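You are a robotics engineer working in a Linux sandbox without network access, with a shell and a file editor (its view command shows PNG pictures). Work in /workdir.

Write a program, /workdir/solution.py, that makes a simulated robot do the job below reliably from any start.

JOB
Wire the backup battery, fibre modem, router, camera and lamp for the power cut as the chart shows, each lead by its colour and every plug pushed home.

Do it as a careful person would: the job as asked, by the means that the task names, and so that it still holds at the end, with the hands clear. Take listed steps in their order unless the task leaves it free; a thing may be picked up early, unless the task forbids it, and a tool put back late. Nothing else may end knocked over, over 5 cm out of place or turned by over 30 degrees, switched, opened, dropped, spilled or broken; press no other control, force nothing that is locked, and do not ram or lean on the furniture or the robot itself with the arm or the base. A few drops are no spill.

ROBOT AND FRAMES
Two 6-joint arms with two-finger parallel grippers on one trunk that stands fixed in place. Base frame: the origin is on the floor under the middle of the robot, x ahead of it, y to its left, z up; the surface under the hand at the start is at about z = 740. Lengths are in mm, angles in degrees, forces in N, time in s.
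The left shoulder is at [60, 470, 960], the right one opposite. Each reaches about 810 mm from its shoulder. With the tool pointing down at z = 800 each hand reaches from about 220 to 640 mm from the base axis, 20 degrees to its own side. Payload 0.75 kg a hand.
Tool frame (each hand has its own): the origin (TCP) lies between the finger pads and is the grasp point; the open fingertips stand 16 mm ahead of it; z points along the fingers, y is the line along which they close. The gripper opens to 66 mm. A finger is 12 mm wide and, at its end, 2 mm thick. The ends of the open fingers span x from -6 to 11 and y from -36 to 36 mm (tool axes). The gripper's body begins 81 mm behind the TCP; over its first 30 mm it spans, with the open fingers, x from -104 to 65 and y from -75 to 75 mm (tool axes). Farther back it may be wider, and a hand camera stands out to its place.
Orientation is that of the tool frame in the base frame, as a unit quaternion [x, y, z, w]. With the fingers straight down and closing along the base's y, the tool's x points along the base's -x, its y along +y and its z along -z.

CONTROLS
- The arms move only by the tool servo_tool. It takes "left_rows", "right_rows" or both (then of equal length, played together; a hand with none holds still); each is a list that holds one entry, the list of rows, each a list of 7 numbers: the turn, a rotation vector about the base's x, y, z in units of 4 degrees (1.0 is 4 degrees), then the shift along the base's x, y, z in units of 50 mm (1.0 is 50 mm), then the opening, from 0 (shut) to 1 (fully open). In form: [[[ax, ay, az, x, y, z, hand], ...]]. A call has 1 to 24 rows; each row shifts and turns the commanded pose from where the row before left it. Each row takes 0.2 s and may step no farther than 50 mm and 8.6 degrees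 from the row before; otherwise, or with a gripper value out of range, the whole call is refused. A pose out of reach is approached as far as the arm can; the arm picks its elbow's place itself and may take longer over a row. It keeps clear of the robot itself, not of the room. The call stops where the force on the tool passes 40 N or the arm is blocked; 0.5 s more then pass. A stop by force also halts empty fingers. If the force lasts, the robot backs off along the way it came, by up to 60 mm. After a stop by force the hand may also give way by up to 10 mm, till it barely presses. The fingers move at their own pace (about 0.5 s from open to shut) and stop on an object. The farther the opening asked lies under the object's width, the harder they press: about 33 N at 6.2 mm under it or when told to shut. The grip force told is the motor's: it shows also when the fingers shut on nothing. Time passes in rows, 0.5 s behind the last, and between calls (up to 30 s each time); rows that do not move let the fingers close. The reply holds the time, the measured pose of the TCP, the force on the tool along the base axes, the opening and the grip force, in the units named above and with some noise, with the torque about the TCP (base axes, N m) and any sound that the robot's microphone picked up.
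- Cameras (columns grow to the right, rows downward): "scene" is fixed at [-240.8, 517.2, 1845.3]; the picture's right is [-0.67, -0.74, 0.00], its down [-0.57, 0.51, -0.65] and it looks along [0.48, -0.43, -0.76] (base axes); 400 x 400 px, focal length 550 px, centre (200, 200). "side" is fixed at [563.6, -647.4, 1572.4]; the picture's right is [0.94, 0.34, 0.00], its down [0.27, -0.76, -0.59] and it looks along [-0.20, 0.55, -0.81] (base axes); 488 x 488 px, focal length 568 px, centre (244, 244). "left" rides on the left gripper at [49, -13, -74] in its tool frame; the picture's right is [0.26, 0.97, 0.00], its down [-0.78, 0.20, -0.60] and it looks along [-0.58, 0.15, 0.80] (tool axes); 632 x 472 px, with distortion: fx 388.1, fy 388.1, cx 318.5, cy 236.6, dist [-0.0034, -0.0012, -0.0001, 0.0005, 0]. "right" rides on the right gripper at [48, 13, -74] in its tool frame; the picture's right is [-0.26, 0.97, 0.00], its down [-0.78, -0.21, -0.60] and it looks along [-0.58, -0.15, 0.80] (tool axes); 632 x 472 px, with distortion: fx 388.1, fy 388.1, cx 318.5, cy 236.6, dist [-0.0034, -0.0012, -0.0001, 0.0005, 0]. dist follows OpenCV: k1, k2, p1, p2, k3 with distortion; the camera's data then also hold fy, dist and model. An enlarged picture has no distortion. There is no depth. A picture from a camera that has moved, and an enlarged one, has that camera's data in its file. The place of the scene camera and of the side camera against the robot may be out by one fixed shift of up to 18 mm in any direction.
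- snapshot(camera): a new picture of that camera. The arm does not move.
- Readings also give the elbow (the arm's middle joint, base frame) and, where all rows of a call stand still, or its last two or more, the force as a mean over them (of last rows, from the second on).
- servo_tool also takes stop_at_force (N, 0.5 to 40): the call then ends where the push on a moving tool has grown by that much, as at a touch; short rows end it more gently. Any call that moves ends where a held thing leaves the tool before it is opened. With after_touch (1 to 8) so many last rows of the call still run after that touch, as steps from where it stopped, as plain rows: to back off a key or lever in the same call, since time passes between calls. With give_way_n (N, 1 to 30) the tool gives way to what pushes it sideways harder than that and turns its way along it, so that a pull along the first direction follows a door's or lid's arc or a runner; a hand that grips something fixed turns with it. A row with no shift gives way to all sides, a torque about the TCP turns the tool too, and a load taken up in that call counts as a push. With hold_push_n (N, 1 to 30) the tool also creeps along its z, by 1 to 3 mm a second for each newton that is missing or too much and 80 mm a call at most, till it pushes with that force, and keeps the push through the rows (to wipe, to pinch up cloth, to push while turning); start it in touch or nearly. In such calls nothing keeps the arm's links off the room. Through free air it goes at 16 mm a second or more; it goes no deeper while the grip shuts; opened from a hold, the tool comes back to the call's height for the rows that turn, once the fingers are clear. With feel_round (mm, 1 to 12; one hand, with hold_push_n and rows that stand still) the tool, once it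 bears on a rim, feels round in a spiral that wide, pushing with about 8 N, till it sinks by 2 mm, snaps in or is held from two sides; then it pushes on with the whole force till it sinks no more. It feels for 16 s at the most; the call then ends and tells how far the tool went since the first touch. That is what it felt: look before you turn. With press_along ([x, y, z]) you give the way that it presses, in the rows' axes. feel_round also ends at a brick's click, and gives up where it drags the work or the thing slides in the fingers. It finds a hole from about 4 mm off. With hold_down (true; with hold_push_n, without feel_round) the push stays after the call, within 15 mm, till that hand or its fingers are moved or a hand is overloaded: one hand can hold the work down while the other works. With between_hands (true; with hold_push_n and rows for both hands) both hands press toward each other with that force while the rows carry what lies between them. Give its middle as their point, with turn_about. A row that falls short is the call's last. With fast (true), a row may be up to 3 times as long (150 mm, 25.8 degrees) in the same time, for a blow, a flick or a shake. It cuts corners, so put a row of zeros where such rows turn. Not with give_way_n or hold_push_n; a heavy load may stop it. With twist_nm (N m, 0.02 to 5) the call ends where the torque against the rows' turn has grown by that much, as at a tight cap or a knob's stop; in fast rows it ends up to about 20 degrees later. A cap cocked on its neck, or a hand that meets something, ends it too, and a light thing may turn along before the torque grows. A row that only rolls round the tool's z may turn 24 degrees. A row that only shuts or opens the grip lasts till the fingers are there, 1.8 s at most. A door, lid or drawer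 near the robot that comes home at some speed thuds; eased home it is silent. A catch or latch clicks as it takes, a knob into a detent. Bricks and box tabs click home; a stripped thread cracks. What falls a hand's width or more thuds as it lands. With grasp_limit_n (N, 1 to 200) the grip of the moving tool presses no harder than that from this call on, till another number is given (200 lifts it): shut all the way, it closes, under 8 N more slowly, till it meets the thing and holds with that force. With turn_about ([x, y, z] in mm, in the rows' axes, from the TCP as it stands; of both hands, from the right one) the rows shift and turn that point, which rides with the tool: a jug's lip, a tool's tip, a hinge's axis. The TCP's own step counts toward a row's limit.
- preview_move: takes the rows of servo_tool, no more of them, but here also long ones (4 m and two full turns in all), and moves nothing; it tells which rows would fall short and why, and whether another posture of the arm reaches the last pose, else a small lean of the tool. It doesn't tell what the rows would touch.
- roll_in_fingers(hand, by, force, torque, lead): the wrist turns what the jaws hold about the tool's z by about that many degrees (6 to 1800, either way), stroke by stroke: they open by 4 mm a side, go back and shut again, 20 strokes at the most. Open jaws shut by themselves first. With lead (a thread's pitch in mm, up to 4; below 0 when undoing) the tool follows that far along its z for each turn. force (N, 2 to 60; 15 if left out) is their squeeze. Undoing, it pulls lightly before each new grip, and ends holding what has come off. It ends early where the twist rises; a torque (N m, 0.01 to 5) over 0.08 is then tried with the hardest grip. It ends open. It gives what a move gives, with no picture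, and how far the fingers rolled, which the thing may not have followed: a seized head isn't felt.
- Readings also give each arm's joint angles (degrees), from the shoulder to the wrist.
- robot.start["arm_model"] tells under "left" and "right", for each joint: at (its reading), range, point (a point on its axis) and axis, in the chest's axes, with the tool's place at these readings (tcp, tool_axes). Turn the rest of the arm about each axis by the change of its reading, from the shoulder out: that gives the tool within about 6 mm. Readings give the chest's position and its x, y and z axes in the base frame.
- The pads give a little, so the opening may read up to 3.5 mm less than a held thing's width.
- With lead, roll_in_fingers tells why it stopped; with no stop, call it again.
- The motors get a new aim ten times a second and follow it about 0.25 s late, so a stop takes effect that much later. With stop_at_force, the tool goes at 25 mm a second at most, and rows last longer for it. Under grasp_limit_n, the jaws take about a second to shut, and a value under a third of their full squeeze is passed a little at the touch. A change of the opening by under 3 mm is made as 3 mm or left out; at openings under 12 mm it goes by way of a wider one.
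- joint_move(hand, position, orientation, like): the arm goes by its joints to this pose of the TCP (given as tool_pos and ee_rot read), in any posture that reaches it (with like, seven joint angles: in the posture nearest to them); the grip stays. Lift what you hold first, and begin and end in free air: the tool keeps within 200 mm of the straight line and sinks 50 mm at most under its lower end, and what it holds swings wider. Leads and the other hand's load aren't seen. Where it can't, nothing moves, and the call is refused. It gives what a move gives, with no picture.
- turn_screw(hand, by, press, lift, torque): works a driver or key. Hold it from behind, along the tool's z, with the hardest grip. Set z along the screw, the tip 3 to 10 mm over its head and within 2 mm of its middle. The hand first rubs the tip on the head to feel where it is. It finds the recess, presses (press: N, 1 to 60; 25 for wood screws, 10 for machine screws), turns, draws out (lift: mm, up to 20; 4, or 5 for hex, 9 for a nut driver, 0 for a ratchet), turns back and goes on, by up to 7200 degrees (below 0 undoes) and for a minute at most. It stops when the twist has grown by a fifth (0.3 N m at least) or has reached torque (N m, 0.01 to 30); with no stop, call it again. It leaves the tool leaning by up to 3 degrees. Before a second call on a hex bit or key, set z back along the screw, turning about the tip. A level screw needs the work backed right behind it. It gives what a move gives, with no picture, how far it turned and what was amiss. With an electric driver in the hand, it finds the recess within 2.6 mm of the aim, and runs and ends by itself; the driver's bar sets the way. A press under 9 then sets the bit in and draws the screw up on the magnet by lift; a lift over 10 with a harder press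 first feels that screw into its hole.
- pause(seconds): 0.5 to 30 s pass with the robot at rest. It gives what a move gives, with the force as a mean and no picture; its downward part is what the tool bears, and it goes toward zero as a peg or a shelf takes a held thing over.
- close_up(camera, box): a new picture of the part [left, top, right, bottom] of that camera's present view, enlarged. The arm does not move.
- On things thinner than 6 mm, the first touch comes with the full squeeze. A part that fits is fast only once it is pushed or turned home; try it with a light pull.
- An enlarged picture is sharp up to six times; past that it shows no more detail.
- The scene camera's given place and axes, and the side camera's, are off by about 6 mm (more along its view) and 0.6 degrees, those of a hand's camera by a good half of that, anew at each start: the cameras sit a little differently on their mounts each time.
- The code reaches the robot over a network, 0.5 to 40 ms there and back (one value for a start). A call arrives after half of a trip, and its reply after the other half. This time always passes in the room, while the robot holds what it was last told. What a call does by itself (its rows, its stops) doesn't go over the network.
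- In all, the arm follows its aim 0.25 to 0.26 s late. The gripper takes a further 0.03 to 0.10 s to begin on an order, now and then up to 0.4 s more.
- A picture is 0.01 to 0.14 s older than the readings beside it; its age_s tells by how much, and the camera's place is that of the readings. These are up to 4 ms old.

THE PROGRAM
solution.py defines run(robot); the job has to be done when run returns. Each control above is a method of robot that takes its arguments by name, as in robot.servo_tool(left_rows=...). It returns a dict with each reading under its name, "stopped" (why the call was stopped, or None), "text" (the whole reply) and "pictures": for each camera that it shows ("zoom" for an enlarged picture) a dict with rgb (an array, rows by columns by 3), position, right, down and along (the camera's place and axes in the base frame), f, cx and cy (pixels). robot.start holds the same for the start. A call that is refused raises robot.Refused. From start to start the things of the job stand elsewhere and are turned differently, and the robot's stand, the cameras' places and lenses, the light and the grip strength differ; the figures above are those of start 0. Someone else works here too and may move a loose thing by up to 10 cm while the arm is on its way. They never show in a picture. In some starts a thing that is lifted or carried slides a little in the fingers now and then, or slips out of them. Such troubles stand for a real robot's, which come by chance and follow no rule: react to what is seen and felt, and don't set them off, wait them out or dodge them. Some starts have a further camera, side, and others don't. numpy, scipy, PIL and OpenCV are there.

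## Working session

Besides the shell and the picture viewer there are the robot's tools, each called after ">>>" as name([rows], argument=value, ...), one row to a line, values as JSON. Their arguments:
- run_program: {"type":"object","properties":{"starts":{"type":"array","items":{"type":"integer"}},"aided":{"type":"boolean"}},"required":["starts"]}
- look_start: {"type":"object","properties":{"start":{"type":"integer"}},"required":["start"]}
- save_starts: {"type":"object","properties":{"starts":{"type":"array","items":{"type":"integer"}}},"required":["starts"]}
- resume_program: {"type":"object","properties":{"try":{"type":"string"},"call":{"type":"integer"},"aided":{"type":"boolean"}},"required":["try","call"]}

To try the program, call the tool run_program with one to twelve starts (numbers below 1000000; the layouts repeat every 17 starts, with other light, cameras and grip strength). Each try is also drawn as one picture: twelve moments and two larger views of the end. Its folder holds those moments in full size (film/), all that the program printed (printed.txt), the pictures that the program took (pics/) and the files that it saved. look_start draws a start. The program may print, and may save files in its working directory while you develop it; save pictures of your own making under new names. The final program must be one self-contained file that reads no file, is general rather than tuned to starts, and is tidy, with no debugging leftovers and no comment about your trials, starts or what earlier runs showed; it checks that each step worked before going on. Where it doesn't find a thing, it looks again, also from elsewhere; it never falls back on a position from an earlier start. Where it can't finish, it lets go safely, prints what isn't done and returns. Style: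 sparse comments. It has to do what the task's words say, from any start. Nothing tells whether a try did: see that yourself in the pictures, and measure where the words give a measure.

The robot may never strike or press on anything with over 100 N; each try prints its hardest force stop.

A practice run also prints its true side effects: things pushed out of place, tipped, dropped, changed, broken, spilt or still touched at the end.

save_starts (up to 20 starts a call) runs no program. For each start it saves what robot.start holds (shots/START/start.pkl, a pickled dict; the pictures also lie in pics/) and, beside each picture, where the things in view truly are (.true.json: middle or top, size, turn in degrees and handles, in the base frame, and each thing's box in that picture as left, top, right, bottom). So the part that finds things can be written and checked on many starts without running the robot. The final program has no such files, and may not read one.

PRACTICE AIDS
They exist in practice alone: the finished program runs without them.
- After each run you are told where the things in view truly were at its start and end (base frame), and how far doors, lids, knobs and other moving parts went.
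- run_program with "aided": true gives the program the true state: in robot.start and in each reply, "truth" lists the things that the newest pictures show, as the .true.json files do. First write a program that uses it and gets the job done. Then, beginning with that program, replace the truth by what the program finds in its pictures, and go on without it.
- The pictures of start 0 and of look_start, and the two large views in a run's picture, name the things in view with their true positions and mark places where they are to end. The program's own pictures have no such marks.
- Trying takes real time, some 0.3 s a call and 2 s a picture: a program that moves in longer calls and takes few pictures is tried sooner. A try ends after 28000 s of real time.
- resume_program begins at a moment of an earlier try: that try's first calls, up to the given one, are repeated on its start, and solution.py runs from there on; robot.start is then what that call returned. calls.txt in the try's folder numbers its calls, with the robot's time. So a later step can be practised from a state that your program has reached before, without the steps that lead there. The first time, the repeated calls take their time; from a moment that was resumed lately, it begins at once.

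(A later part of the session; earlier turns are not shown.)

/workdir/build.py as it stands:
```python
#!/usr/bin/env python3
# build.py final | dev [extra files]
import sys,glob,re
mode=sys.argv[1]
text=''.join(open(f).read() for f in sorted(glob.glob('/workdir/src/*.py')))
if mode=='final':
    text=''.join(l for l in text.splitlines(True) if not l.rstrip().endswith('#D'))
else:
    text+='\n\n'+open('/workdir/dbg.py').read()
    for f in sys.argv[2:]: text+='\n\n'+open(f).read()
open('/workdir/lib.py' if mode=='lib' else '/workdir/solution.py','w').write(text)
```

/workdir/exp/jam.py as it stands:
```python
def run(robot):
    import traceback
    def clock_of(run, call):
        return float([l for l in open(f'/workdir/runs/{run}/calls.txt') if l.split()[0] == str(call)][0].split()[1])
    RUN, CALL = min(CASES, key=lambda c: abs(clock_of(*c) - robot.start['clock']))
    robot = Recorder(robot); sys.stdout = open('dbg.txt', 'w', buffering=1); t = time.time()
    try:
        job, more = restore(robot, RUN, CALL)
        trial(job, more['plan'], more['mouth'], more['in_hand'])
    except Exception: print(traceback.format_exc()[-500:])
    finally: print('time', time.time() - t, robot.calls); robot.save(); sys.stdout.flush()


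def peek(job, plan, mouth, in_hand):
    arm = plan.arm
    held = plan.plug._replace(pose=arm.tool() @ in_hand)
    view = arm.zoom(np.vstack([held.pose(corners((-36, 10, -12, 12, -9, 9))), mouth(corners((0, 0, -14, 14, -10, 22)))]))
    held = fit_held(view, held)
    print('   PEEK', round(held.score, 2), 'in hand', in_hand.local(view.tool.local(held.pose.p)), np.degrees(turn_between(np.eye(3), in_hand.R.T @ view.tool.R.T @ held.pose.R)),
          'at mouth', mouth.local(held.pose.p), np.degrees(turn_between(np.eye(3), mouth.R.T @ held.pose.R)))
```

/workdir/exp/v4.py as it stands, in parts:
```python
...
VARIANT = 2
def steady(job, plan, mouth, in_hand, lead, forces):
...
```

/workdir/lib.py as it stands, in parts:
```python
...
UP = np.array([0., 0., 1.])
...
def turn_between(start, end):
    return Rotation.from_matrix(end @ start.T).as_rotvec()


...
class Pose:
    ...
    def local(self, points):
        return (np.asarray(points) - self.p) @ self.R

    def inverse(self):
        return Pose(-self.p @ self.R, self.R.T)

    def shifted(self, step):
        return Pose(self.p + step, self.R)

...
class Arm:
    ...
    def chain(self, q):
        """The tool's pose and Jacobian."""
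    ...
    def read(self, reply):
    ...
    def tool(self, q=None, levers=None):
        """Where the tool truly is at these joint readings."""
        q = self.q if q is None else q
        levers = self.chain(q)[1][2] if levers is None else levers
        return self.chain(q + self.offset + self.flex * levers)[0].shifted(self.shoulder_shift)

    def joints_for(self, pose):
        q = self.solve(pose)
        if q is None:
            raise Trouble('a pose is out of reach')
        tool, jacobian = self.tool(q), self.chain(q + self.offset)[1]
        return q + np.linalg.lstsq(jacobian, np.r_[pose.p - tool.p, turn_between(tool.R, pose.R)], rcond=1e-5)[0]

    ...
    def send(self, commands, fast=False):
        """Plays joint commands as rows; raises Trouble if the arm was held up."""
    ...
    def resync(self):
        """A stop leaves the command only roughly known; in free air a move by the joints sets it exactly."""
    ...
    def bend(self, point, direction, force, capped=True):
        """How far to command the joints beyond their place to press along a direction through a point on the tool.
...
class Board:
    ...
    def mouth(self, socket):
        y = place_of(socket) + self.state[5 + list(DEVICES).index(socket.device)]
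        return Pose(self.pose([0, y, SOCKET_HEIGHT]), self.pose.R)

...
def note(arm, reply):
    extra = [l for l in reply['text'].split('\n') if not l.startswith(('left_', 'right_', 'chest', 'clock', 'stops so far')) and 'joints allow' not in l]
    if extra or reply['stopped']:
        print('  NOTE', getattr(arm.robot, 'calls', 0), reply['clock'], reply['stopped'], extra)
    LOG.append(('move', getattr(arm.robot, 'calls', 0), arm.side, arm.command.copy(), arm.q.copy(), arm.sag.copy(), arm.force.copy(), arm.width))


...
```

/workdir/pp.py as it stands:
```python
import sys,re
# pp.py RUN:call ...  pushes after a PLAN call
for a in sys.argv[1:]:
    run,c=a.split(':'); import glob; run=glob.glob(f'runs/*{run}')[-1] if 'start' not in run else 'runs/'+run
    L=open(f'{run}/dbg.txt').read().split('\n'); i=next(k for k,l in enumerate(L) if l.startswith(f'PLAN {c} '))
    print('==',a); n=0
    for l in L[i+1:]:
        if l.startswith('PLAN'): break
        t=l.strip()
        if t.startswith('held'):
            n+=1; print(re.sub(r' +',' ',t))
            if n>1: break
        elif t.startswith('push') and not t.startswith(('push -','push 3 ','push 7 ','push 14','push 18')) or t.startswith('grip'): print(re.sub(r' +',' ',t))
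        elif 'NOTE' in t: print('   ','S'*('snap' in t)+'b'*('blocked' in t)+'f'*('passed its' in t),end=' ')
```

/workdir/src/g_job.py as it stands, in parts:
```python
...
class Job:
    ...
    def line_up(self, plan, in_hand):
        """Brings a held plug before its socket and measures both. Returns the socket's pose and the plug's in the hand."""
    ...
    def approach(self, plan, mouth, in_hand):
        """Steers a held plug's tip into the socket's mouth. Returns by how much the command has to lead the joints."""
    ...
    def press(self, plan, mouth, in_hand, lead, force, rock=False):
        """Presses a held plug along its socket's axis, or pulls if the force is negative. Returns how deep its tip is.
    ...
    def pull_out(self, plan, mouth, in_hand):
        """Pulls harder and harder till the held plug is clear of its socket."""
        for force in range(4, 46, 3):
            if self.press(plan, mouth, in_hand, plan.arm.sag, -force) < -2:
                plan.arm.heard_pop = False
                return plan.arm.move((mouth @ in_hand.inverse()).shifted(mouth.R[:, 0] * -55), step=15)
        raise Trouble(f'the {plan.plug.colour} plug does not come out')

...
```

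View /workdir/v/a.png

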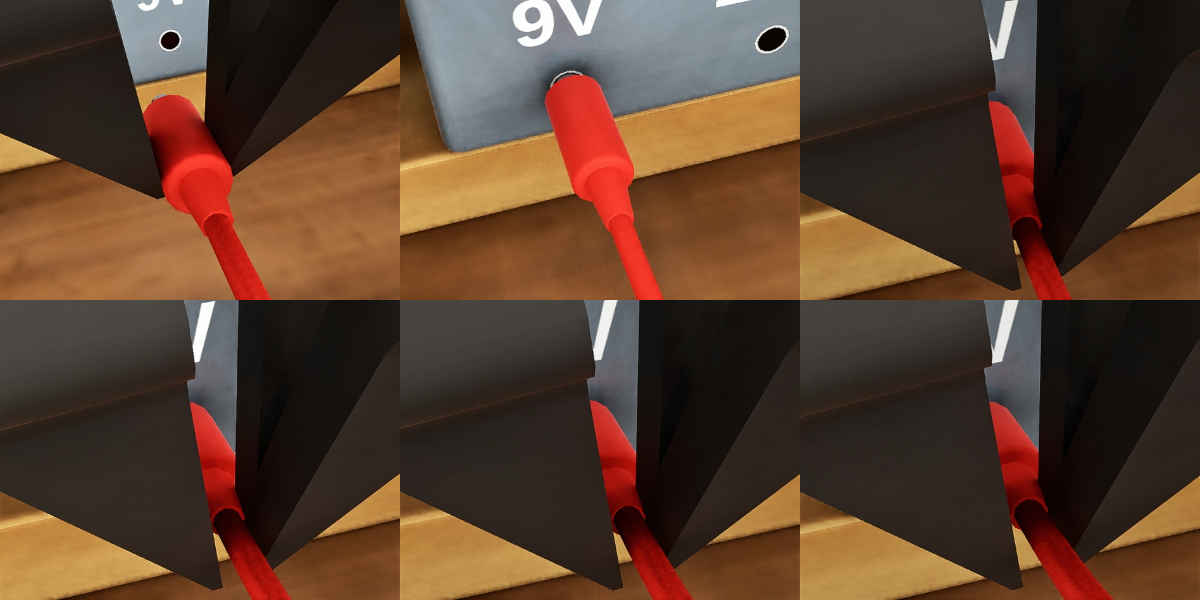

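```bash
cd /workdir; grep -ln "hold_push" exp/* *.py src_old*/* runs/*/solution.py 2>/dev/null; grep -h "hold_push" exp/* runs/*/solution.py 2>/dev/null | sort | uniq -c | cut -c1-220; ls exp; ls *.md *.txt 2>/dev/null; cat exp/v2.py | head -70
```

```text
runs/014_start8/solution.py
      1         r = robot.servo_tool(right_rows=[[Z] * 24], hold_push_n=30, press_along=axis.tolist()); a.read(r)
arm.py
at.py
base.py
cal0.py
cont.py
e2.py
e3.py
e4.py
e5.py
e6.py
e7.py
flip.py
full.py
jam.py
lift.py
p.py
r1.py
r2.py
r3.py
r4.py
r5.py
r6.py
trace.py
twist.py
v1.py
v2.py
v3.py
v4.py
variants.txt
CASES = [('033_start62', 238), ('033_start58', 264), ('033_start60', 204), ('033_start56', 391), ('033_start63', 454), ('033_start58', 620), ('033_start61', 256), ('033_start57', 209)]
VAR = dict(up=0., wig=0., pit=0, aim=(.2, .3), start=7, fb=0, rise=0, keep=1)


def press(self, plan, mouth, in_hand, lead, force, capped=True):
    arm, axis = plan.arm, mouth.R[:, 0]
    tip = in_hand([KINDS[plan.socket.kind].tip[0], 0, 0])
    ahead = mouth.local(arm.tool()(in_hand.p))[0] + np.sign(force)
    way = axis + UP * VAR['up'] * (force > 0)
    z = mouth.local(arm.tool()(tip))[2]
    VAR['rise'] = VAR['rise'] + VAR['fb'] * (np.clip(z, -.3, .5) - z) if force > 2 else 0
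    plug = mouth.shifted(axis * ahead + UP * VAR['rise'])
    rocking = VAR['wig'] and force >= VAR['start'] and capped
    extra = arm.sag + VAR['keep'] * (lead - arm.sag) + arm.bend(tip, way, force, capped)
    command = arm.joints_for(plug @ in_hand.inverse()) + extra
    rocks = []
    if rocking:
        rocks = [arm.joints_for(plug.varied(np.r_[0, 0, 0, 0, np.array(w) * [VAR['pit'], VAR['wig']]]) @ in_hand.inverse()) + extra for w in ((1, 0), (1, 1), (0, 1), (-1, 0), (-1, -1), (0, -1))]
    arm.send([(arm.command + command) / 2, *rocks, command, command] if capped else [command, arm.command])
    print('   push', force, mouth.local(arm.tool()(tip)), np.degrees(turn_between(mouth.R, (arm.tool() @ in_hand).R)), arm.force, arm.width, round(VAR['rise'], 1))
    return mouth.local(arm.tool()(tip))[0]


Job.press = press


def trial(job, plan, mouth, in_hand):
    arm = plan.arm
    print(plan.socket, arm.side, tuple(plan.hold))
    for var in eval(open('/workdir/exp/variants.txt').read()):
        VAR.update(var)
        m = mouth.shifted(mouth.R @ [0, VAR['aim'][0] * arm.sign, VAR['aim'][1]])
        lead = job.approach(plan, m, in_hand)
        print('lead', np.degrees(lead), np.degrees(arm.sag))
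        ok = job.push_home(plan, m, in_hand, lead)
        print('RESULT', VAR, ok)
        peek(job, plan, m, in_hand)
        job.pull_out(plan, m, in_hand)
        mouth, in_hand = job.line_up(plan, in_hand)
        mouth = mouth.shifted(mouth.R @ [0, 0, .15])


def blow(job, plan, mouth, in_hand, lead, force):
    arm, axis = plan.arm, mouth.R[:, 0]
    tip = in_hand([KINDS[plan.socket.kind].tip[0], 0, 0])
    ahead = mouth.local(arm.tool()(in_hand.p))[0] + 1
    base = arm.joints_for((mouth @ in_hand.inverse()).shifted(axis * ahead)) + arm.sag + VAR['keep'] * (lead - arm.sag)
    hard, soft = base + arm.bend(tip, axis + UP * VAR['up'], force, False), base + arm.bend(tip, axis, 12)
    n = int(1 + np.linalg.norm(arm.chain(hard)[0].p - arm.chain(arm.command)[0].p) / 140)
    m = int(1 + np.linalg.norm(arm.chain(hard)[0].p - arm.chain(soft)[0].p) / 140)
    batch = [arm.command + (hard - arm.command) * k / n for k in range(1, n + 1)] + [hard] * VAR['hold'] + [hard + (soft - hard) * k / m for k in range(1, m + 1)]
    poses = [arm.chain(q)[0] for q in [arm.command] + batch]
    rows = np.array([[*np.degrees(turn_between(a.R, b.R)) / 4, *(b.p - a.p) / 50, 0] for a, b in zip(poses, poses[1:])])
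    reply = arm.robot.servo_tool(**{arm.side + '_rows': [rows.round(9).tolist()]}, fast=True)
    arm.read(reply); arm.command = batch[-1]; note(arm, reply)
    if reply['stopped'] or 'out of reach' in reply['text']:
        arm.command, arm.stopped = arm.q + arm.sag, True
    print('   BLOW', force, len(rows), mouth.local(arm.tool()(tip)), np.degrees(turn_between(mouth.R, (arm.tool() @ in_hand).R)), arm.force, arm.width)


def push_home(self, plan, mouth, in_hand, lead):
    arm = plan.arm
    arm.heard_snap = False
    try:
        for force in VAR['ramp']:
            self.press(plan, mouth, in_hand, lead, force)
            if arm.heard_snap: break
    except Trouble as t: print(t)
    for force in VAR['blows']:
        if arm.heard_snap: break
```

```bash
cd /workdir; cat >> exp/v4.py <<'E'
    if VARIANT in (3, 4):
        steady(job, plan, mouth, in_hand, lead, (3, 5, 7, 9, 12, 14))
        tip, axis = in_hand([10, 0, 0]), mouth.R[:, 0]
        for force in (18, 22, 26, 30, 34):
            plug = mouth.shifted(axis * (mouth.local(arm.tool()(in_hand.p))[0] + 1))
            goal = arm.joints_for(plug @ in_hand.inverse()) + lead + arm.bend(tip, axis, force, False)
            batch = [arm.command + (goal - arm.command) * k / 6 for k in range(1, 7)]
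            poses = [arm.chain(q)[0] for q in [arm.command] + batch]
            rows = np.array([[*np.degrees(turn_between(a.R, b.R)) / 4, *(b.p - a.p) / 50, 0] for a, b in zip(poses, poses[1:])])
            kw = dict(give_way_n=30) if VARIANT == 3 else dict(hold_push_n=min(force, 30), press_along=axis.tolist())
            reply = arm.robot.servo_tool(**{arm.side + '_rows': [rows.round(9).tolist()]}, **kw)
            arm.read(reply); arm.command = batch[-1]; note(arm, reply)
            print('   BLOW', force, np.linalg.norm(poses[-1].p - arm.chain(arm.q)[0].p).round(), mouth.local(arm.tool()(tip)), np.degrees(turn_between(mouth.R, (arm.tool() @ in_hand).R)), arm.force, arm.width)
            if reply['stopped']: arm.command = arm.q + arm.sag
            if arm.heard_snap: break
        peek(job, plan, mouth, in_hand)
E
sed -i 's/^VARIANT = .*/VARIANT = 4/' exp/v4.py; ./build.py dev exp/jam.py exp/v4.py
```

```text
(no output)
```

>>> resume_program(try="046_start69", call=325)

```text
start 69: the program ran to its end; ended at 591 s after 20 calls; force stops 1, the hardest at 40 N; side effects: wj red lead a is still touched; picture: runs/051_start69/film.png
truly, at the start (base frame, mm): yellow lead middle [426.0, 21.0, 743.0]; yellow plug middle [397.0, 203.0, 746.0], turned 9.0 degrees; yellow plug middle [454.0, -162.0, 746.0], turned -171.0 degrees; white lead middle [375.0, -182.0, 743.0]; white plug middle [379.0, 20.0, 745.0], turned -1.0 degrees; white plug middle [370.0, -382.0, 744.0], turned 179.0 degrees; black lead middle [333.0, -37.0, 743.0]; black plug middle [308.0, 165.0, 746.0], turned 7.0 degrees; black plug middle [355.0, -239.0, 746.0], turned -173.0 degrees; green lead middle [325.0, -175.0, 743.0]; green plug middle [341.0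, 50.0, 745.0], turned -8.0 degrees; green plug middle [319.0, -399.0, 744.0], turned 179.0 degrees; red lead middle [381.0, 77.0, 743.0]; red plug middle [349.0, 323.0, 746.0], turned 7.0 degrees; red plug middle [411.0, -170.0, 746.0], turned -173.0 degrees; blue lead middle [288.0, 14.0, 743.0]
truly, at the end (base frame, mm): yellow lead middle [387.0, 229.0, 761.0]; yellow plug middle [479.0, 298.0, 780.0], turned -90.0 degrees; yellow plug middle [479.0, 161.0, 780.0], turned -90.0 degrees; white lead middle [375.0, -183.0, 743.0]; white plug middle [378.0, 19.0, 745.0], turned -1.0 degrees; white plug middle [369.0, -383.0, 744.0], turned 179.0 degrees; black lead middle [333.0, -37.0, 743.0]; black plug middle [308.0, 164.0, 746.0], turned 5.0 degrees; black plug middle [356.0, -239.0, 746.0], turned -173.0 degrees; green lead middle [326.0, -175.0, 743.0]; green plug middle [341.0, 51.0, 745.0], turned -5.0 degrees; green plug middle [319.0, -399.0, 744.0], turned 179.0 degrees; red lead middle [374.0, -21.0, 761.0]; red plug middle [478.0, -16.0, 780.0], turned -91.0 degrees; red plug middle [355.0, 123.0, 746.0], turned -150.0 degrees; blue lead middle [288.0, 14.0, 743.0]
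```

```bash
cd /workdir; grep -v '^   fit' runs/051*/dbg.txt | sed 's/  */ /g' | cut -c1-330
```

```text
Socket(device='BACKUP', label='9V', y=69, kind='barrel', colour='red') right (12, 25, 0, 0.7, 0, 6)
 settled 0.6006631267176884 [-1.88 0.6 0.03] [0.02 0.25 0.47]
 push 3 [2.89 0.67 0.76] [ 0.32 0.27 -0.03] [-1.4 2.5 0.8] 10.5
 push 5 [3.69 0.8 0.74] [ 0.48 0.12 -0.14] [-8.3 -1.9 1.7] 10.5
 push 7 [4.24 0.69 0.85] [ 0.39 0.03 -0.14] [-7.3 0.5 1. ] 10.5
 push 9 [4.45 0.69 0.77] [ 0.38 -0. -0.14] [-12.9 -2.9 2.2] 10.5
 push 12 [5.54 0.95 0.84] [ 0.35 -0.11 0.09] [-15.2 -1. -0.3] 10.5
 push 14 [5.97 1.1 0.85] [ 0.35 -0.14 0.23] [-22.7 -10. 0.5] 10.5
 NOTE 343 589.8 stopped in row 6 (right hand): the arm was blocked; the commanded pose is now the measured one ['stopped in row 6 (right hand): the arm was blocked; the commanded pose is now the measured one']
 BLOW 18 92.0 [7.07 0.52 0.54] [-0.31 -0.07 0.21] [-3. -5.7 0.9] 10.5
 NOTE 344 591.1 stopped in row 4 (right hand): the force on the tool passed its limit at 40 N (the readings are from after the stop); the commanded pose is now the measured one ['heard: snap', 'stopped in row 4 (right hand): the force on the tool passed its limit at 40 N (the readings are from after the stop); the commanded pose
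 BLOW 22 109.0 [12.25 0.53 -1.45] [-1.47 0.74 0.53] [11. 12.7 0.1] 10.5
 PEEK 1.0 in hand [-1.12 0.02 1.8 ] [-0.07 -7.47 0.43] at mouth [1.15 0.5 0.49] [-1.5 -6.74 1.06]
time 34.307430028915405 345
```

```bash
cd /workdir; cat > exp/v5.py <<'E'
CASES = [('046_start69', 325), ('046_start77', 340), ('033_start58', 264)]
VARIANT = eval(open('/workdir/exp/variants.txt').read())


def show(tag, job, plan, mouth, in_hand):
    arm = plan.arm; tip = in_hand([10, 0, 0])
    print('  ', tag, mouth.local(arm.tool()(tip)), np.degrees(turn_between(mouth.R, (arm.tool() @ in_hand).R)), arm.force, arm.width)


def trial(job, plan, mouth, in_hand):
    global BRIEF_FORCES
    BRIEF_FORCES = ()
    print(plan.socket, plan.arm.side, tuple(plan.hold))
    arm = plan.arm
    for var in VARIANT:
        print('VAR', var)
        lead = job.approach(plan, mouth, in_hand)
        arm.heard_snap = False
        for force in var['ramp']:
            job.press(plan, mouth, in_hand, lead, force)
            if arm.heard_snap: break
        tip, axis = in_hand([10, 0, 0]), mouth.R[:, 0]
        for force in var['shoves']:
            if arm.heard_snap: break
            base = arm.joints_for(mouth.shifted(axis * (mouth.local(arm.tool()(in_hand.p))[0] + 1)) @ in_hand.inverse()) + lead
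            way = axis + UP * var.get('up', 0)
            try:
                if var['kind'] == 'capped':
                    hard = base + arm.bend(tip, way, force)
                    arm.send([hard] * var.get('rows', 2) + [base + arm.bend(tip, axis, 12)], fast=var.get('fast', False))
                elif var['kind'] == 'mixed':
                    hard = base + (arm.bend(tip, way, force) + arm.bend(tip, way, force, False)) / 2
                    arm.send([hard] * var.get('rows', 2) + [base + arm.bend(tip, axis, 12)], fast=var.get('fast', False))
                else:
                    reply = arm.robot.servo_tool(**{arm.side + '_rows': [[[0.] * 7] * var.get('rows', 5)]}, hold_push_n=force, press_along=way.tolist())
                    arm.read(reply); note(arm, reply); arm.stopped = True
                    if reply['stopped']: arm.command = arm.q + arm.sag
            except Trouble: pass
            show(f'SHOVE {force}', job, plan, mouth, in_hand)
        ok = arm.heard_snap
        job.press(plan, mouth, in_hand, lead, 0)
        peek(job, plan, mouth, in_hand)
        print('RESULT', ok)
        if var is VARIANT[-1]: break
        job.pull_out(plan, mouth, in_hand)
        arm.resync()
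        mouth, in_hand = job.line_up(plan, in_hand)
        mouth = mouth.shifted(mouth.R @ [0, .2 * arm.sign, .35])
E
cat > exp/variants.txt <<'E'
[dict(kind='capped', ramp=(3,5,7,9,12,14,16,18,20), shoves=(34,42,50))]
E
cat > lr.sh <<'E'
d=$(ls -d runs/*_start* | tail -1); echo $d
grep -v '^   fit' $d/dbg.txt | sed 's/  */ /g' | sed -E "s/NOTE ([0-9]+).*(heard: [a-z]+).*/NOTE \1 \2/; s/stopped in row ([0-9]+) \(\w+ hand\): (the arm was blocked|the force on the tool passed its limit at [0-9]+ N).*/row \1 \2/" | grep -vE '^ push (3|5|7|9|14|16|18|-[0-9]+) ' | cut -c1-150
E
./build.py dev exp/jam.py exp/v5.py
```

```text
(no output)
```

>>> resume_program(try="046_start69", call=325)

```text
start 69: the program ran to its end; ended at 596 s after 25 calls; force stops 2, the hardest at 40 N; side effects: wj red lead a is still touched; picture: runs/052_start69/film.png
truly, at the start (base frame, mm): yellow lead middle [426.0, 21.0, 743.0]; yellow plug middle [397.0, 203.0, 746.0], turned 9.0 degrees; yellow plug middle [454.0, -162.0, 746.0], turned -171.0 degrees; white lead middle [375.0, -182.0, 743.0]; white plug middle [379.0, 20.0, 745.0], turned -1.0 degrees; white plug middle [370.0, -382.0, 744.0], turned 179.0 degrees; black lead middle [333.0, -37.0, 743.0]; black plug middle [308.0, 165.0, 746.0], turned 7.0 degrees; black plug middle [355.0, -239.0, 746.0], turned -173.0 degrees; green lead middle [325.0, -175.0, 743.0]; green plug middle [341.0, 50.0, 745.0], turned -8.0 degrees; green plug middle [319.0, -399.0, 744.0], turned 179.0 degrees; red lead middle [381.0, 77.0, 743.0]; red plug middle [349.0, 323.0, 746.0], turned 7.0 degrees; red plug middle [411.0, -170.0, 746.0], turned -173.0 degrees; blue lead middle [288.0, 14.0, 743.0]
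truly, at the end (base frame, mm): yellow lead middle [387.0, 229.0, 761.0]; yellow plug middle [479.0, 298.0, 780.0], turned -90.0 degrees; yellow plug middle [479.0, 161.0, 780.0], turned -90.0 degrees; white lead middle [375.0, -183.0, 743.0]; white plug middle [378.0, 19.0, 745.0], turned -1.0 degrees; white plug middle [369.0, -383.0, 744.0], turned 179.0 degrees; black lead middle [333.0, -37.0, 743.0]; black plug middle [308.0, 164.0, 746.0], turned 5.0 degrees; black plug middle [356.0, -239.0, 746.0], turned -173.0 degrees; green lead middle [326.0, -175.0, 743.0]; green plug middle [341.0, 51.0, 745.0], turned -5.0 degrees; green plug middle [319.0, -399.0, 744.0], turned 179.0 degrees; red lead middle [374.0, -22.0, 764.0]; red plug middle [476.0, -16.0, 781.0], turned -90.0 degrees; red plug middle [356.0, 124.0, 746.0], turned -150.0 degrees; blue lead middle [288.0, 14.0, 743.0]
```

```bash
cd /workdir; sh lr.sh
```

```text
runs/052_start69
Socket(device='BACKUP', label='9V', y=69, kind='barrel', colour='red') right (12, 25, 0, 0.7, 0, 6)
VAR {'kind': 'capped', 'ramp': (3, 5, 7, 9, 12, 14, 16, 18, 20), 'shoves': (34, 42, 50)}
 settled 0.5162659055775458 [-1.61 -0.42 -0.3 ] [-0.01 0.33 0.43]
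 push 12 [5.5 0.67 0.75] [ 0.32 -0.2 0.06] [-13.8 0.3 1.1] 10.5
 push 20 [6.84 1.36 0.73] [-0.07 -0.18 0.6 ] [-23.8 -6.3 1.3] 10.5
 SHOVE 34 [7.7 0.93 0.84] [ 0.08 -0.41 0.28] [-13.4 2.4 3.5] 10.5
 NOTE 347 593.5 row 3 the force on the tool passed its limit at 40 N
 SHOVE 42 [17.76 0.58 6.03] [-0.22 -1.68 1.9 ] [11.8 12.7 1.4] 10.5
 NOTE 348 594.8 row 4 the force on the tool passed its limit at 40 N
 SHOVE 50 [17.75 1.21 5.79] [-1.04 -1.46 2.82] [-1.3 -1.6 0.7] 10.5
 push 0 [17.94 0.56 5.35] [-0.09 -0.35 0.33] [ -8.2 -11.9 4.5] 10.5
 PEEK 0.12 in hand [-0.13 0.16 2.02] [ 0.15 -10.51 -0.7 ] at mouth [7.79 0.66 7.31] [ 0.09 -10.86 -0.36]
RESULT False
time 37.77630114555359 350
```

```bash
cd /workdir; python3 - <<'E'
s=open('exp/v5.py').read()
s=s.replace("""                else:
                    reply =""","""                elif var['kind'] == 'both':
                    goal = base + arm.bend(tip, way, force, False); n = var.get('rows', 6)
                    batch = [arm.command + (goal - arm.command) * k / n for k in range(1, n + 1)]
                    poses = [arm.chain(q)[0] for q in [arm.command] + batch]
                    rows = np.array([[*np.degrees(turn_between(a.R, b.R)) / 4, *(b.p - a.p) / 50, 0] for a, b in zip(poses, poses[1:])])
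                    reply = arm.robot.servo_tool(**{arm.side + '_rows': [rows.round(9).tolist()]}, hold_push_n=min(force, 30), press_along=way.tolist())
                    arm.read(reply); note(arm, reply); arm.stopped = True; arm.command = goal
                    if reply['stopped']: arm.command = arm.q + arm.sag
                else:
                    reply =""")
open('exp/v5.py','w').write(s)
E
cat > exp/variants.txt <<'E'
[dict(kind='hold', ramp=(3,5,7,9,12,14), shoves=(22,26,30,30), rows=6)]
E
./build.py dev exp/jam.py exp/v5.py
```

```text
(no output)
```

>>> resume_program(try="046_start69", call=325)

```text
start 69: the program ran to its end; ended at 591 s after 20 calls; force stops 1, the hardest at 40 N; side effects: wj red lead a is still touched; picture: runs/053_start69/film.png
truly, at the start (base frame, mm): yellow lead middle [426.0, 21.0, 743.0]; yellow plug middle [397.0, 203.0, 746.0], turned 9.0 degrees; yellow plug middle [454.0, -162.0, 746.0], turned -171.0 degrees; white lead middle [375.0, -182.0, 743.0]; white plug middle [379.0, 20.0, 745.0], turned -1.0 degrees; white plug middle [370.0, -382.0, 744.0], turned 179.0 degrees; black lead middle [333.0, -37.0, 743.0]; black plug middle [308.0, 165.0, 746.0], turned 7.0 degrees; black plug middle [355.0, -239.0, 746.0], turned -173.0 degrees; green lead middle [325.0, -175.0, 743.0]; green plug middle [341.0, 50.0, 745.0], turned -8.0 degrees; green plug middle [319.0, -399.0, 744.0], turned 179.0 degrees; red lead middle [381.0, 77.0, 743.0]; red plug middle [349.0, 323.0, 746.0], turned 7.0 degrees; red plug middle [411.0, -170.0, 746.0], turned -173.0 degrees; blue lead middle [288.0, 14.0, 743.0]
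truly, at the end (base frame, mm): yellow lead middle [387.0, 229.0, 761.0]; yellow plug middle [479.0, 298.0, 780.0], turned -90.0 degrees; yellow plug middle [479.0, 161.0, 780.0], turned -90.0 degrees; white lead middle [375.0, -183.0, 743.0]; white plug middle [378.0, 19.0, 745.0], turned -1.0 degrees; white plug middle [369.0, -383.0, 744.0], turned 179.0 degrees; black lead middle [333.0, -37.0, 743.0]; black plug middle [308.0, 164.0, 746.0], turned 5.0 degrees; black plug middle [356.0, -239.0, 746.0], turned -173.0 degrees; green lead middle [326.0, -175.0, 743.0]; green plug middle [341.0, 51.0, 745.0], turned -5.0 degrees; green plug middle [319.0, -399.0, 744.0], turned 179.0 degrees; red lead middle [374.0, -21.0, 762.0]; red plug middle [478.0, -16.0, 780.0], turned -90.0 degrees; red plug middle [356.0, 124.0, 746.0], turned -150.0 degrees; blue lead middle [288.0, 14.0, 743.0]
```

```bash
cd /workdir; sh lr.sh; cat > exp/variants.txt <<'E'
[dict(kind='both', ramp=(3,5,7,9,12,14), shoves=(18,22,26,30), rows=6)]
E
```

```text
runs/053_start69
Socket(device='BACKUP', label='9V', y=69, kind='barrel', colour='red') right (12, 25, 0, 0.7, 0, 6)
VAR {'kind': 'hold', 'ramp': (3, 5, 7, 9, 12, 14), 'shoves': (22, 26, 30, 30), 'rows': 6}
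 settled 0.5891926573894175 [-2.06 0.52 -0.28] [-0. 0.28 0.47]
 push 12 [4.64 0.81 0.51] [0.01 0.16 0.56] [-19.7 -9.4 -0.5] 10.5
 NOTE 343 heard: snap
 SHOVE 22 [11.41 0.57 -0.47] [-1.09 0.59 0.45] [-3.4 -6.1 0.7] 10.5
 push 0 [11.5 0.59 -0.48] [-0.02 0.18 0.27] [5.5 9.3 2.9] 10.5
 PEEK 1.0 in hand [-0.74 -0.01 0.93] [ 0.12 -2.63 0.02] at mouth [0.76 0.52 0.48] [ 0.11 -2.45 0.29]
RESULT True
time 33.79421305656433 345
```

>>> resume_program(try="046_start69", call=325)

```text
start 69: the program ran to its end; ended at 592 s after 21 calls; force stops 1, the hardest at 40 N; side effects: wj red lead a is still touched; picture: runs/054_start69/film.png
truly, at the start (base frame, mm): yellow lead middle [426.0, 21.0, 743.0]; yellow plug middle [397.0, 203.0, 746.0], turned 9.0 degrees; yellow plug middle [454.0, -162.0, 746.0], turned -171.0 degrees; white lead middle [375.0, -182.0, 743.0]; white plug middle [379.0, 20.0, 745.0], turned -1.0 degrees; white plug middle [370.0, -382.0, 744.0], turned 179.0 degrees; black lead middle [333.0, -37.0, 743.0]; black plug middle [308.0, 165.0, 746.0], turned 7.0 degrees; black plug middle [355.0, -239.0, 746.0], turned -173.0 degrees; green lead middle [325.0, -175.0, 743.0]; green plug middle [341.0, 50.0, 745.0], turned -8.0 degrees; green plug middle [319.0, -399.0, 744.0], turned 179.0 degrees; red lead middle [381.0, 77.0, 743.0]; red plug middle [349.0, 323.0, 746.0], turned 7.0 degrees; red plug middle [411.0, -170.0, 746.0], turned -173.0 degrees; blue lead middle [288.0, 14.0, 743.0]
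truly, at the end (base frame, mm): yellow lead middle [387.0, 229.0, 761.0]; yellow plug middle [479.0, 298.0, 780.0], turned -90.0 degrees; yellow plug middle [479.0, 161.0, 780.0], turned -90.0 degrees; white lead middle [375.0, -183.0, 743.0]; white plug middle [378.0, 19.0, 745.0], turned -1.0 degrees; white plug middle [369.0, -383.0, 744.0], turned 179.0 degrees; black lead middle [333.0, -37.0, 743.0]; black plug middle [308.0, 164.0, 746.0], turned 5.0 degrees; black plug middle [356.0, -239.0, 746.0], turned -173.0 degrees; green lead middle [326.0, -175.0, 743.0]; green plug middle [341.0, 51.0, 745.0], turned -5.0 degrees; green plug middle [319.0, -399.0, 744.0], turned 179.0 degrees; red lead middle [373.0, -21.0, 760.0]; red plug middle [478.0, -16.0, 780.0], turned -91.0 degrees; red plug middle [355.0, 123.0, 746.0], turned -150.0 degrees; blue lead middle [288.0, 14.0, 743.0]
```

```bash
cd /workdir; sh lr.sh
```

```text
runs/054_start69
Socket(device='BACKUP', label='9V', y=69, kind='barrel', colour='red') right (12, 25, 0, 0.7, 0, 6)
VAR {'kind': 'both', 'ramp': (3, 5, 7, 9, 12, 14), 'shoves': (18, 22, 26, 30), 'rows': 6}
 settled 0.7556801761648712 [-1.57 0.71 -0.27] [0.02 0.26 0.49]
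 push 12 [5.27 0.9 0.74] [ 0.46 -0.11 0.13] [-15.8 -2.3 -0.4] 10.5
 NOTE 343 589.8 row 6 the arm was blocked
 SHOVE 18 [6.99 0.22 0.61] [-0.33 -0.01 0.1 ] [-3.9 -5.5 0.7] 10.5
 NOTE 344 heard: snap
 SHOVE 22 [12.2 0.45 -1.3 ] [-1.55 0.82 0.6 ] [ 9.8 13.3 0.2] 10.5
 push 0 [12.18 0.35 -1.21] [-0.45 0.09 0.2 ] [ 9.2 12.1 -0.3] 10.5
 PEEK 1.0 in hand [-1.04 0.04 1.76] [-0.03 -7.22 0.48] at mouth [1.14 0.38 0.56] [-0.47 -7.14 0.7 ]
RESULT True
time 35.53191542625427 346
```

```bash
cd /workdir; cat > exp/variants.txt <<'E'
[dict(kind='capped', ramp=(3,5,7,9,12,14), shoves=(18,22,26,30,34,38,42), up=-.25)]
E
```

```text
(no output)
```

>>> resume_program(try="046_start69", call=325)

```text
start 69: the program ran to its end; ended at 594 s after 23 calls; force stops 0; side effects: wj red lead a is still touched; picture: runs/055_start69/film.png
truly, at the start (base frame, mm): yellow lead middle [426.0, 21.0, 743.0]; yellow plug middle [397.0, 203.0, 746.0], turned 9.0 degrees; yellow plug middle [454.0, -162.0, 746.0], turned -171.0 degrees; white lead middle [375.0, -182.0, 743.0]; white plug middle [379.0, 20.0, 745.0], turned -1.0 degrees; white plug middle [370.0, -382.0, 744.0], turned 179.0 degrees; black lead middle [333.0, -37.0, 743.0]; black plug middle [308.0, 165.0, 746.0], turned 7.0 degrees; black plug middle [355.0, -239.0, 746.0], turned -173.0 degrees; green lead middle [325.0, -175.0, 743.0]; green plug middle [341.0, 50.0, 745.0], turned -8.0 degrees; green plug middle [319.0, -399.0, 744.0], turned 179.0 degrees; red lead middle [381.0, 77.0, 743.0]; red plug middle [349.0, 323.0, 746.0], turned 7.0 degrees; red plug middle [411.0, -170.0, 746.0], turned -173.0 degrees; blue lead middle [288.0, 14.0, 743.0]
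truly, at the end (base frame, mm): yellow lead middle [387.0, 229.0, 761.0]; yellow plug middle [479.0, 298.0, 780.0], turned -90.0 degrees; yellow plug middle [479.0, 161.0, 780.0], turned -90.0 degrees; white lead middle [375.0, -183.0, 743.0]; white plug middle [378.0, 19.0, 745.0], turned -1.0 degrees; white plug middle [369.0, -383.0, 744.0], turned 179.0 degrees; black lead middle [333.0, -37.0, 743.0]; black plug middle [308.0, 164.0, 746.0], turned 5.0 degrees; black plug middle [356.0, -239.0, 746.0], turned -173.0 degrees; green lead middle [326.0, -175.0, 743.0]; green plug middle [341.0, 51.0, 745.0], turned -5.0 degrees; green plug middle [319.0, -399.0, 744.0], turned 179.0 degrees; red lead middle [374.0, -22.0, 764.0]; red plug middle [477.0, -16.0, 781.0], turned -89.0 degrees; red plug middle [356.0, 124.0, 746.0], turned -149.0 degrees; blue lead middle [288.0, 14.0, 743.0]
```

```bash
cd /workdir; sh lr.sh; cat > exp/variants.txt <<'E'
[dict(kind='hold', ramp=(3,5,7,9,12,14), shoves=(12,14,16,18,20,22,26), rows=8)]
E
```

```text
runs/055_start69
Socket(device='BACKUP', label='9V', y=69, kind='barrel', colour='red') right (12, 25, 0, 0.7, 0, 6)
VAR {'kind': 'capped', 'ramp': (3, 5, 7, 9, 12, 14), 'shoves': (18, 22, 26, 30, 34, 38, 42), 'up': -0.25}
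 settled 0.43618984382921305 [-1.78 0.08 0.43] [0.01 0.26 0.46]
 push 12 [5.13 0.83 0.68] [ 0.17 -0.03 0.27] [-19.8 -8.5 -0.8] 10.5
 SHOVE 18 [6.37 0.84 0.62] [ 0.16 -0.11 0.27] [-19.6 -5.6 2.4] 10.5
 SHOVE 22 [6.86 0.83 0.6 ] [-0.08 -0.1 0.34] [-21.6 -8.7 0.1] 10.5
 SHOVE 26 [9.83 1. 0.39] [ 0.32 -0.41 0.33] [-11.2 3.7 1. ] 10.5
 NOTE 346 heard: snap
 SHOVE 30 [11.26 0.88 0.5 ] [ 0.02 -0.51 0.63] [-17.3 -4.4 1.2] 10.5
 push 0 [11.23 0.39 0.39] [ 0.08 -0.26 0.28] [-6.1 -9.7 0.5] 10.5
 PEEK 1.0 in hand [-0.48 0.1 0.37] [ 0.03 -0.52 0.47] at mouth [0.75 0.44 0.72] [ 0.11 -0.77 0.75]
RESULT True
time 33.56543731689453 348
```

>>> resume_program(try="046_start69", call=325)

```text
start 69: the program ran to its end; ended at 600 s after 24 calls; force stops 0; side effects: wj red lead a is still touched; picture: runs/056_start69/film.png
truly, at the start (base frame, mm): yellow lead middle [426.0, 21.0, 743.0]; yellow plug middle [397.0, 203.0, 746.0], turned 9.0 degrees; yellow plug middle [454.0, -162.0, 746.0], turned -171.0 degrees; white lead middle [375.0, -182.0, 743.0]; white plug middle [379.0, 20.0, 745.0], turned -1.0 degrees; white plug middle [370.0, -382.0, 744.0], turned 179.0 degrees; black lead middle [333.0, -37.0, 743.0]; black plug middle [308.0, 165.0, 746.0], turned 7.0 degrees; black plug middle [355.0, -239.0, 746.0], turned -173.0 degrees; green lead middle [325.0, -175.0, 743.0]; green plug middle [341.0, 50.0, 745.0], turned -8.0 degrees; green plug middle [319.0, -399.0, 744.0], turned 179.0 degrees; red lead middle [381.0, 77.0, 743.0]; red plug middle [349.0, 323.0, 746.0], turned 7.0 degrees; red plug middle [411.0, -170.0, 746.0], turned -173.0 degrees; blue lead middle [288.0, 14.0, 743.0]
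truly, at the end (base frame, mm): yellow lead middle [387.0, 229.0, 761.0]; yellow plug middle [479.0, 298.0, 780.0], turned -90.0 degrees; yellow plug middle [479.0, 161.0, 780.0], turned -90.0 degrees; white lead middle [375.0, -183.0, 743.0]; white plug middle [378.0, 19.0, 745.0], turned -1.0 degrees; white plug middle [369.0, -383.0, 744.0], turned 179.0 degrees; black lead middle [333.0, -37.0, 743.0]; black plug middle [308.0, 164.0, 746.0], turned 5.0 degrees; black plug middle [356.0, -239.0, 746.0], turned -173.0 degrees; green lead middle [326.0, -175.0, 743.0]; green plug middle [341.0, 51.0, 745.0], turned -5.0 degrees; green plug middle [319.0, -399.0, 744.0], turned 179.0 degrees; red lead middle [374.0, -21.0, 763.0]; red plug middle [478.0, -16.0, 781.0], turned -90.0 degrees; red plug middle [356.0, 124.0, 746.0], turned -149.0 degrees; blue lead middle [288.0, 14.0, 743.0]
```

```bash
cd /workdir; sh lr.sh; grep NOTE runs/056*/dbg.txt | cut -c1-600
```

```text
runs/056_start69
Socket(device='BACKUP', label='9V', y=69, kind='barrel', colour='red') right (12, 25, 0, 0.7, 0, 6)
VAR {'kind': 'hold', 'ramp': (3, 5, 7, 9, 12, 14), 'shoves': (12, 14, 16, 18, 20, 22, 26), 'rows': 8}
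 settled 0.416359614556359 [-1.28 -0.41 -0.06] [0.04 0.24 0.24]
 push 12 [5.23 0.74 0.21] [-0.02 -0.09 0.3 ] [-20.1 -9.3 -0.4] 10.5
 SHOVE 12 [6.26 1.06 0.17] [ 0.05 -0.23 0.27] [-25.1 -10.8 1. ] 10.5
 SHOVE 14 [6.46 1.04 0.15] [-0.06 -0.22 0.24] [-26.5 -12.2 0.9] 10.5
 SHOVE 16 [6.74 1.03 0.09] [-0.19 -0.13 0.23] [-24.5 -10. 2.4] 10.5
 SHOVE 18 [7.37 1.23 0.18] [-0.58 0.03 0.2 ] [-24.4 -6.4 3.9] 10.5
 NOTE 347 heard: snap
 SHOVE 20 [11.44 1.35 -0.08] [-0.7 0.18 0.27] [-32. -17.4 5.2] 10.5
 push 0 [11.48 0.88 -0.65] [-1. 1.06 0.16] [-22. -24. 7.9] 10.5
 PEEK 1.0 in hand [-0.65 -0.08 1.01] [ 0.13 -2.7 -0.2 ] at mouth [0.85 0.79 0.56] [-0.87 -1.64 -0.01]
RESULT True
time 40.49930763244629 349
  NOTE 347 598.6 None ['heard: snap']
```

```bash
cd /workdir; cat > t60.py <<'E'
import re,sys,glob,numpy as np,collections
vec=lambda s:[np.array([float(x) for x in v.split()]) for v in re.findall(r'\[(.*?)\]',s)]
R=collections.defaultdict(list)
for f in sorted(sum((glob.glob(f'runs/{a}_start*/dbg.txt') for a in sys.argv[1:]),[])):
    L=open(f).read().split('\n'); plan=None
    for i,l in enumerate(L):
        if l.startswith('PLAN'): plan=l; n=0
        if l.startswith('   held'):
            n+=1
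            j=i+1; P=[]; snap=False
            while j<len(L) and not L[j].startswith(('   held','PLAN','   gap','TROUBLE')):
                if 'NOTE' in L[j] and 'snap' in L[j]: snap=True
                m=re.match(r'   push (\d+\.?\d*) ',L[j])
                if m and float(m[1])>0: P.append((float(m[1]),*vec(L[j])))
                if m and float(m[1])==0: break
                j+=1
            if len(P)<3 or n>1: continue
            kind=re.search(r"kind='([\w-]+)'",plan)[1]
            dev=re.search(r"device='(\w+)', label='([\w ]+)'",plan); side=re.search(r'(left|right) \(',plan)[1][0]
            z5=P[1][1][2]; zl=P[-1][1][2]; zp=P[-2][1][2]
            R[kind].append((P[-1][0],snap,z5,zp,zl,P[-2][3][2],f[14:16]+dev[1][0]+dev[2]+side))
for k,v in R.items():
    print(k)
    for lo,hi in ((0,15),(15,21),(21,30),(30,99)):
        w=[x for x in v if lo<x[0]<=hi]
        if w: print('  F',lo,hi,'n',len(w),'snap',sum(x[1] for x in w),'z5 %.2f zprev %.2f zlast %.2f Fz %.1f'%tuple(np.mean([x[2:6] for x in w],0)), [f'{x[6]}:{x[2]:.1f},{x[4]:.1f}' for x in w] if lo>=30 else '')
E
python3 t60.py 046; python3 t60.py 033
```

```text
usb-c
  F 0 15 n 23 snap 22 z5 -0.15 zprev -0.20 zlast -0.14 Fz 1.3 
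  F 15 21 n 2 snap 2 z5 -0.65 zprev -0.90 zlast -0.99 Fz 3.0 
usb-a
  F 0 15 n 16 snap 15 z5 0.09 zprev 0.04 zlast 0.06 Fz 0.4 
  F 15 21 n 9 snap 9 z5 -0.09 zprev -0.12 zlast 0.01 Fz -1.0 
  F 21 30 n 1 snap 0 z5 0.89 zprev -1.18 zlast 0.23 Fz -0.2 
network
  F 0 15 n 41 snap 41 z5 0.35 zprev 0.31 zlast 0.27 Fz -1.7 
  F 15 21 n 7 snap 7 z5 -0.29 zprev -0.02 zlast 0.04 Fz -2.0 
barrel
  F 0 15 n 3 snap 3 z5 -0.02 zprev -0.14 zlast -0.14 Fz 0.3 
  F 15 21 n 23 snap 23 z5 -0.04 zprev -0.09 zlast 0.15 Fz -0.6 
  F 21 30 n 17 snap 17 z5 0.09 zprev 0.13 zlast 0.74 Fz 0.3 
  F 30 99 n 18 snap 12 z5 0.22 zprev 1.56 zlast 2.56 Fz 0.6 ['66B9Vr:-0.1,2.2', '67B9Vr:-0.2,2.5', '67F9Vl:-0.0,3.0', '68F9Vl:-0.2,2.1', '69B9Vr:0.7,4.4', '69B9Vr:0.4,5.3', '69B9Vl:0.1,4.4', '69F9Vl:0.8,0.5', '69R12Vl:-0.6,1.4', '71R12Vl:0.4,0.3', '73B12Vl:0.0,-1.3', '73R12Vl:0.6,7.6', '73R12Vl:0.4,3.1', '73F9Vl:0.2,3.0', '73F9Vl:-0.2,1.2', '73F9Vl:0.3,0.9', '77R12Vl:0.5,0.8', '77F9Vl:0.8,4.6']
network
  F 0 15 n 13 snap 10 z5 -0.04 zprev -0.08 zlast -0.05 Fz 4.2 
  F 15 21 n 26 snap 26 z5 -0.05 zprev -0.14 zlast -0.16 Fz 2.4 
  F 21 30 n 12 snap 8 z5 0.22 zprev -0.31 zlast -0.35 Fz 1.7 
  F 30 99 n 2 snap 1 z5 -0.08 zprev -0.62 zlast -0.31 Fz 1.2 ['55CLANr:-0.7,-0.4', '56FLANl:0.5,-0.2']
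barrel
  F 0 15 n 20 snap 20 z5 -0.33 zprev -0.45 zlast -0.46 Fz 2.1 
  F 15 21 n 19 snap 19 z5 0.04 zprev -0.05 zlast -0.03 Fz 2.2 
  F 21 30 n 13 snap 11 z5 0.08 zprev -0.21 zlast 0.02 Fz 1.9 
  F 30 99 n 1 snap 0 z5 -1.17 zprev -2.40 zlast -2.21 Fz 0.3 ['56R12Vl:-1.2,-2.2']
usb-c
  F 0 15 n 16 snap 12 z5 -0.57 zprev -0.66 zlast -0.58 Fz 3.8 
  F 15 21 n 10 snap 10 z5 -0.02 zprev -0.09 zlast -0.05 Fz 3.8 
  F 21 30 n 1 snap 1 z5 0.39 zprev -0.09 zlast -0.05 Fz 4.4 
  F 30 99 n 1 snap 0 z5 -1.91 zprev -0.06 zlast 3.70 Fz 7.4 ['55L5Vr:-1.9,3.7']
usb-a
  F 0 15 n 8 snap 5 z5 -0.84 zprev -0.97 zlast -0.81 Fz 2.9 
  F 15 21 n 15 snap 14 z5 0.08 zprev 0.05 zlast 0.06 Fz 2.2 
  F 21 30 n 7 snap 6 z5 0.26 zprev 0.09 zlast 0.02 Fz 3.4 
```

```bash
cd /workdir; cat > exp/variants.txt <<'E'
[dict(kind='capped', ramp=(3,5,7,9,12,14), shoves=(18,22,26,30,34,38,42), up=-.25)]
E
```

```text
(no output)
```

>>> resume_program(try="046_start77", call=340)

```text
start 77: the program ran to its end; ended at 609 s after 23 calls; force stops 0; side effects: wj black lead b is still touched; picture: runs/057_start77/film.png
truly, at the start (base frame, mm): yellow lead middle [480.0, 76.0, 744.0]; yellow plug middle [443.0, 257.0, 746.0], turned 8.0 degrees; yellow plug middle [518.0, -105.0, 746.0], turned -169.0 degrees; white lead middle [424.0, -137.0, 743.0]; white plug middle [422.0, 65.0, 745.0], turned 0.0 degrees; white plug middle [424.0, -336.0, 744.0], turned -180.0 degrees; black lead middle [490.0, 30.0, 743.0]; black plug middle [503.0, 231.0, 746.0], turned 1.0 degrees; black plug middle [468.0, -171.0, 746.0], turned -175.0 degrees; green lead middle [357.0, -31.0, 743.0]; green plug middle [357.0, 195.0, 745.0], turned -2.0 degrees; green plug middle [364.0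, -255.0, 744.0], turned -179.0 degrees; red lead middle [356.0, 118.0, 743.0]; red plug middle [299.0, 359.0, 746.0], turned 11.0 degrees; red plug middle [406.0, -125.0, 746.0], turned -174.0 degrees; blue lead middle [309.0, -120.0, 743.0]
truly, at the end (base frame, mm): yellow lead middle [436.0, 275.0, 761.0]; yellow plug middle [529.0, 348.0, 780.0], turned -91.0 degrees; yellow plug middle [528.0, 211.0, 780.0], turned -90.0 degrees; white lead middle [424.0, -137.0, 743.0]; white plug middle [422.0, 65.0, 745.0], turned -1.0 degrees; white plug middle [424.0, -337.0, 744.0], turned -180.0 degrees; black lead middle [428.0, 72.0, 763.0]; black plug middle [528.0, -12.0, 780.0], turned -90.0 degrees; black plug middle [527.0, 165.0, 781.0], turned -87.0 degrees; green lead middle [357.0, -31.0, 743.0]; green plug middle [357.0, 195.0, 745.0], turned -2.0 degrees; green plug middle [364.0, -255.0, 744.0], turned -179.0 degrees; red lead middle [356.0, 118.0, 743.0]; red plug middle [299.0, 359.0, 746.0], turned 11.0 degrees; red plug middle [406.0, -125.0, 746.0], turned -174.0 degrees; blue lead middle [306.0, -119.0, 743.0]
```

```bash
cd /workdir; sh lr.sh; python3 pp.py 046_start77:322 | cut -c1-150
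```

```text
runs/057_start77
Socket(device='ROUTER', label='12V', y=0, kind='barrel', colour='black') left (12, 25, 0, 0.7, 0, 3)
VAR {'kind': 'capped', 'ramp': (3, 5, 7, 9, 12, 14), 'shoves': (18, 22, 26, 30, 34, 38, 42), 'up': -0.25}
 settled 0.6861254983282007 [-2.24 0.49 -0.48] [-0.2 0.27 -0.12]
 push 12 [ 5.95 -0.02 0.54] [ 0.34 0.06 -0.45] [-16. 2.2 0.3] 10.5
 SHOVE 18 [6.96 0.08 0.43] [ 0.2 0.05 -0.37] [-18.6 3.1 3.4] 10.5
 SHOVE 22 [7.47 0.07 0.47] [ 0.31 -0.03 -0.49] [-18.5 2.7 3.7] 10.5
 SHOVE 26 [7.87 0.03 0.58] [ 0.34 -0.07 -0.56] [-17.3 2.3 1.1] 10.5
 NOTE 361 heard: snap
 SHOVE 30 [10.73 0.01 0.31] [ 0.28 -0.51 -0.85] [-13.4 1.6 -1.2] 10.5
 push 0 [10.61 0.09 0.3 ] [-0.05 -0.07 -0.2 ] [-3.9 3.8 -1.3] 10.5
 PEEK 0.56 in hand [-0.07 -0.04 0.06] [-0.05 0.05 -0.21] at mouth [0.54 0.08 0.35] [-0.1 -0.02 -0.41]
RESULT True
time 30.797723293304443 363
== 046_start77:322
grip 10.5 12
held 1.0 [ 0.89 -0.1 -0.01] [-0.09 1.76 -0.71]
push 5 [ 4.41 -0.11 0.49] [ 0.01 -0.07 -0.07] [-6.4 -1. 2.1] 10.5
push 9 [ 4.86 -0.08 0.52] [ 0.16 0.07 -0.28] [-15.7 4.3 1.7] 10.5
push 12 [6.02 0.07 0.36] [ 0.08 -0.01 -0.27] [-13.9 -0.3 1.8] 10.5
push 16 [6.49 0.14 0.36] [ 0.09 -0. -0.4 ] [-22.4 3.6 1.4] 10.5
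push 20 [7.13 0.23 0.51] [ 0.22 -0.11 -0.49] [-27.3 2.2 1.4] 10.5
push 25 [ 7.44 -0.09 0.53] [ 0.16 0.02 -0.46] [-20.1 5. 2.1] 10.5
push 29 [7.63 0.03 0.43] [ 0.14 0.04 -0.28] [-15.8 1.8 4. ] 10.5
    b push 33 [ 7.45 -0.12 0.44] [ 0.42 0.04 -0.64] [-0.7 2.5 1.2] 10.5
    b push 37 [8.64 0.28 0.41] [ 0.61 -0.24 -0.6 ] [-2.1 2.8 -0.4] 10.5
    b push 41 [9.67 0.1 0.7 ] [ 0.79 -0.46 -0.94] [-1.8 1.5 0. ] 10.5
    f push 45 [10.17 0.25 0.81] [ 0.84 -0.47 -1.04] [-1.3 2.2 0.3] 10.5
push 0 [10.13 0.32 0.7 ] [ 0.52 -0.23 -0.66] [-3.4 3.7 0.4] 10.5
held 1.0 [0.14 0.09 1.81] [ 0.1 -7.78 -0.07]
```

```bash
cd /workdir; cat > exp/variants.txt <<'E'
[dict(kind='capped', ramp=(3,5,7,9,12,14), shoves=(18,21,24,27,30,33,36,40), up=u) for u in (-.4,-.15,-.28)]
E
```

```text
(no output)
```

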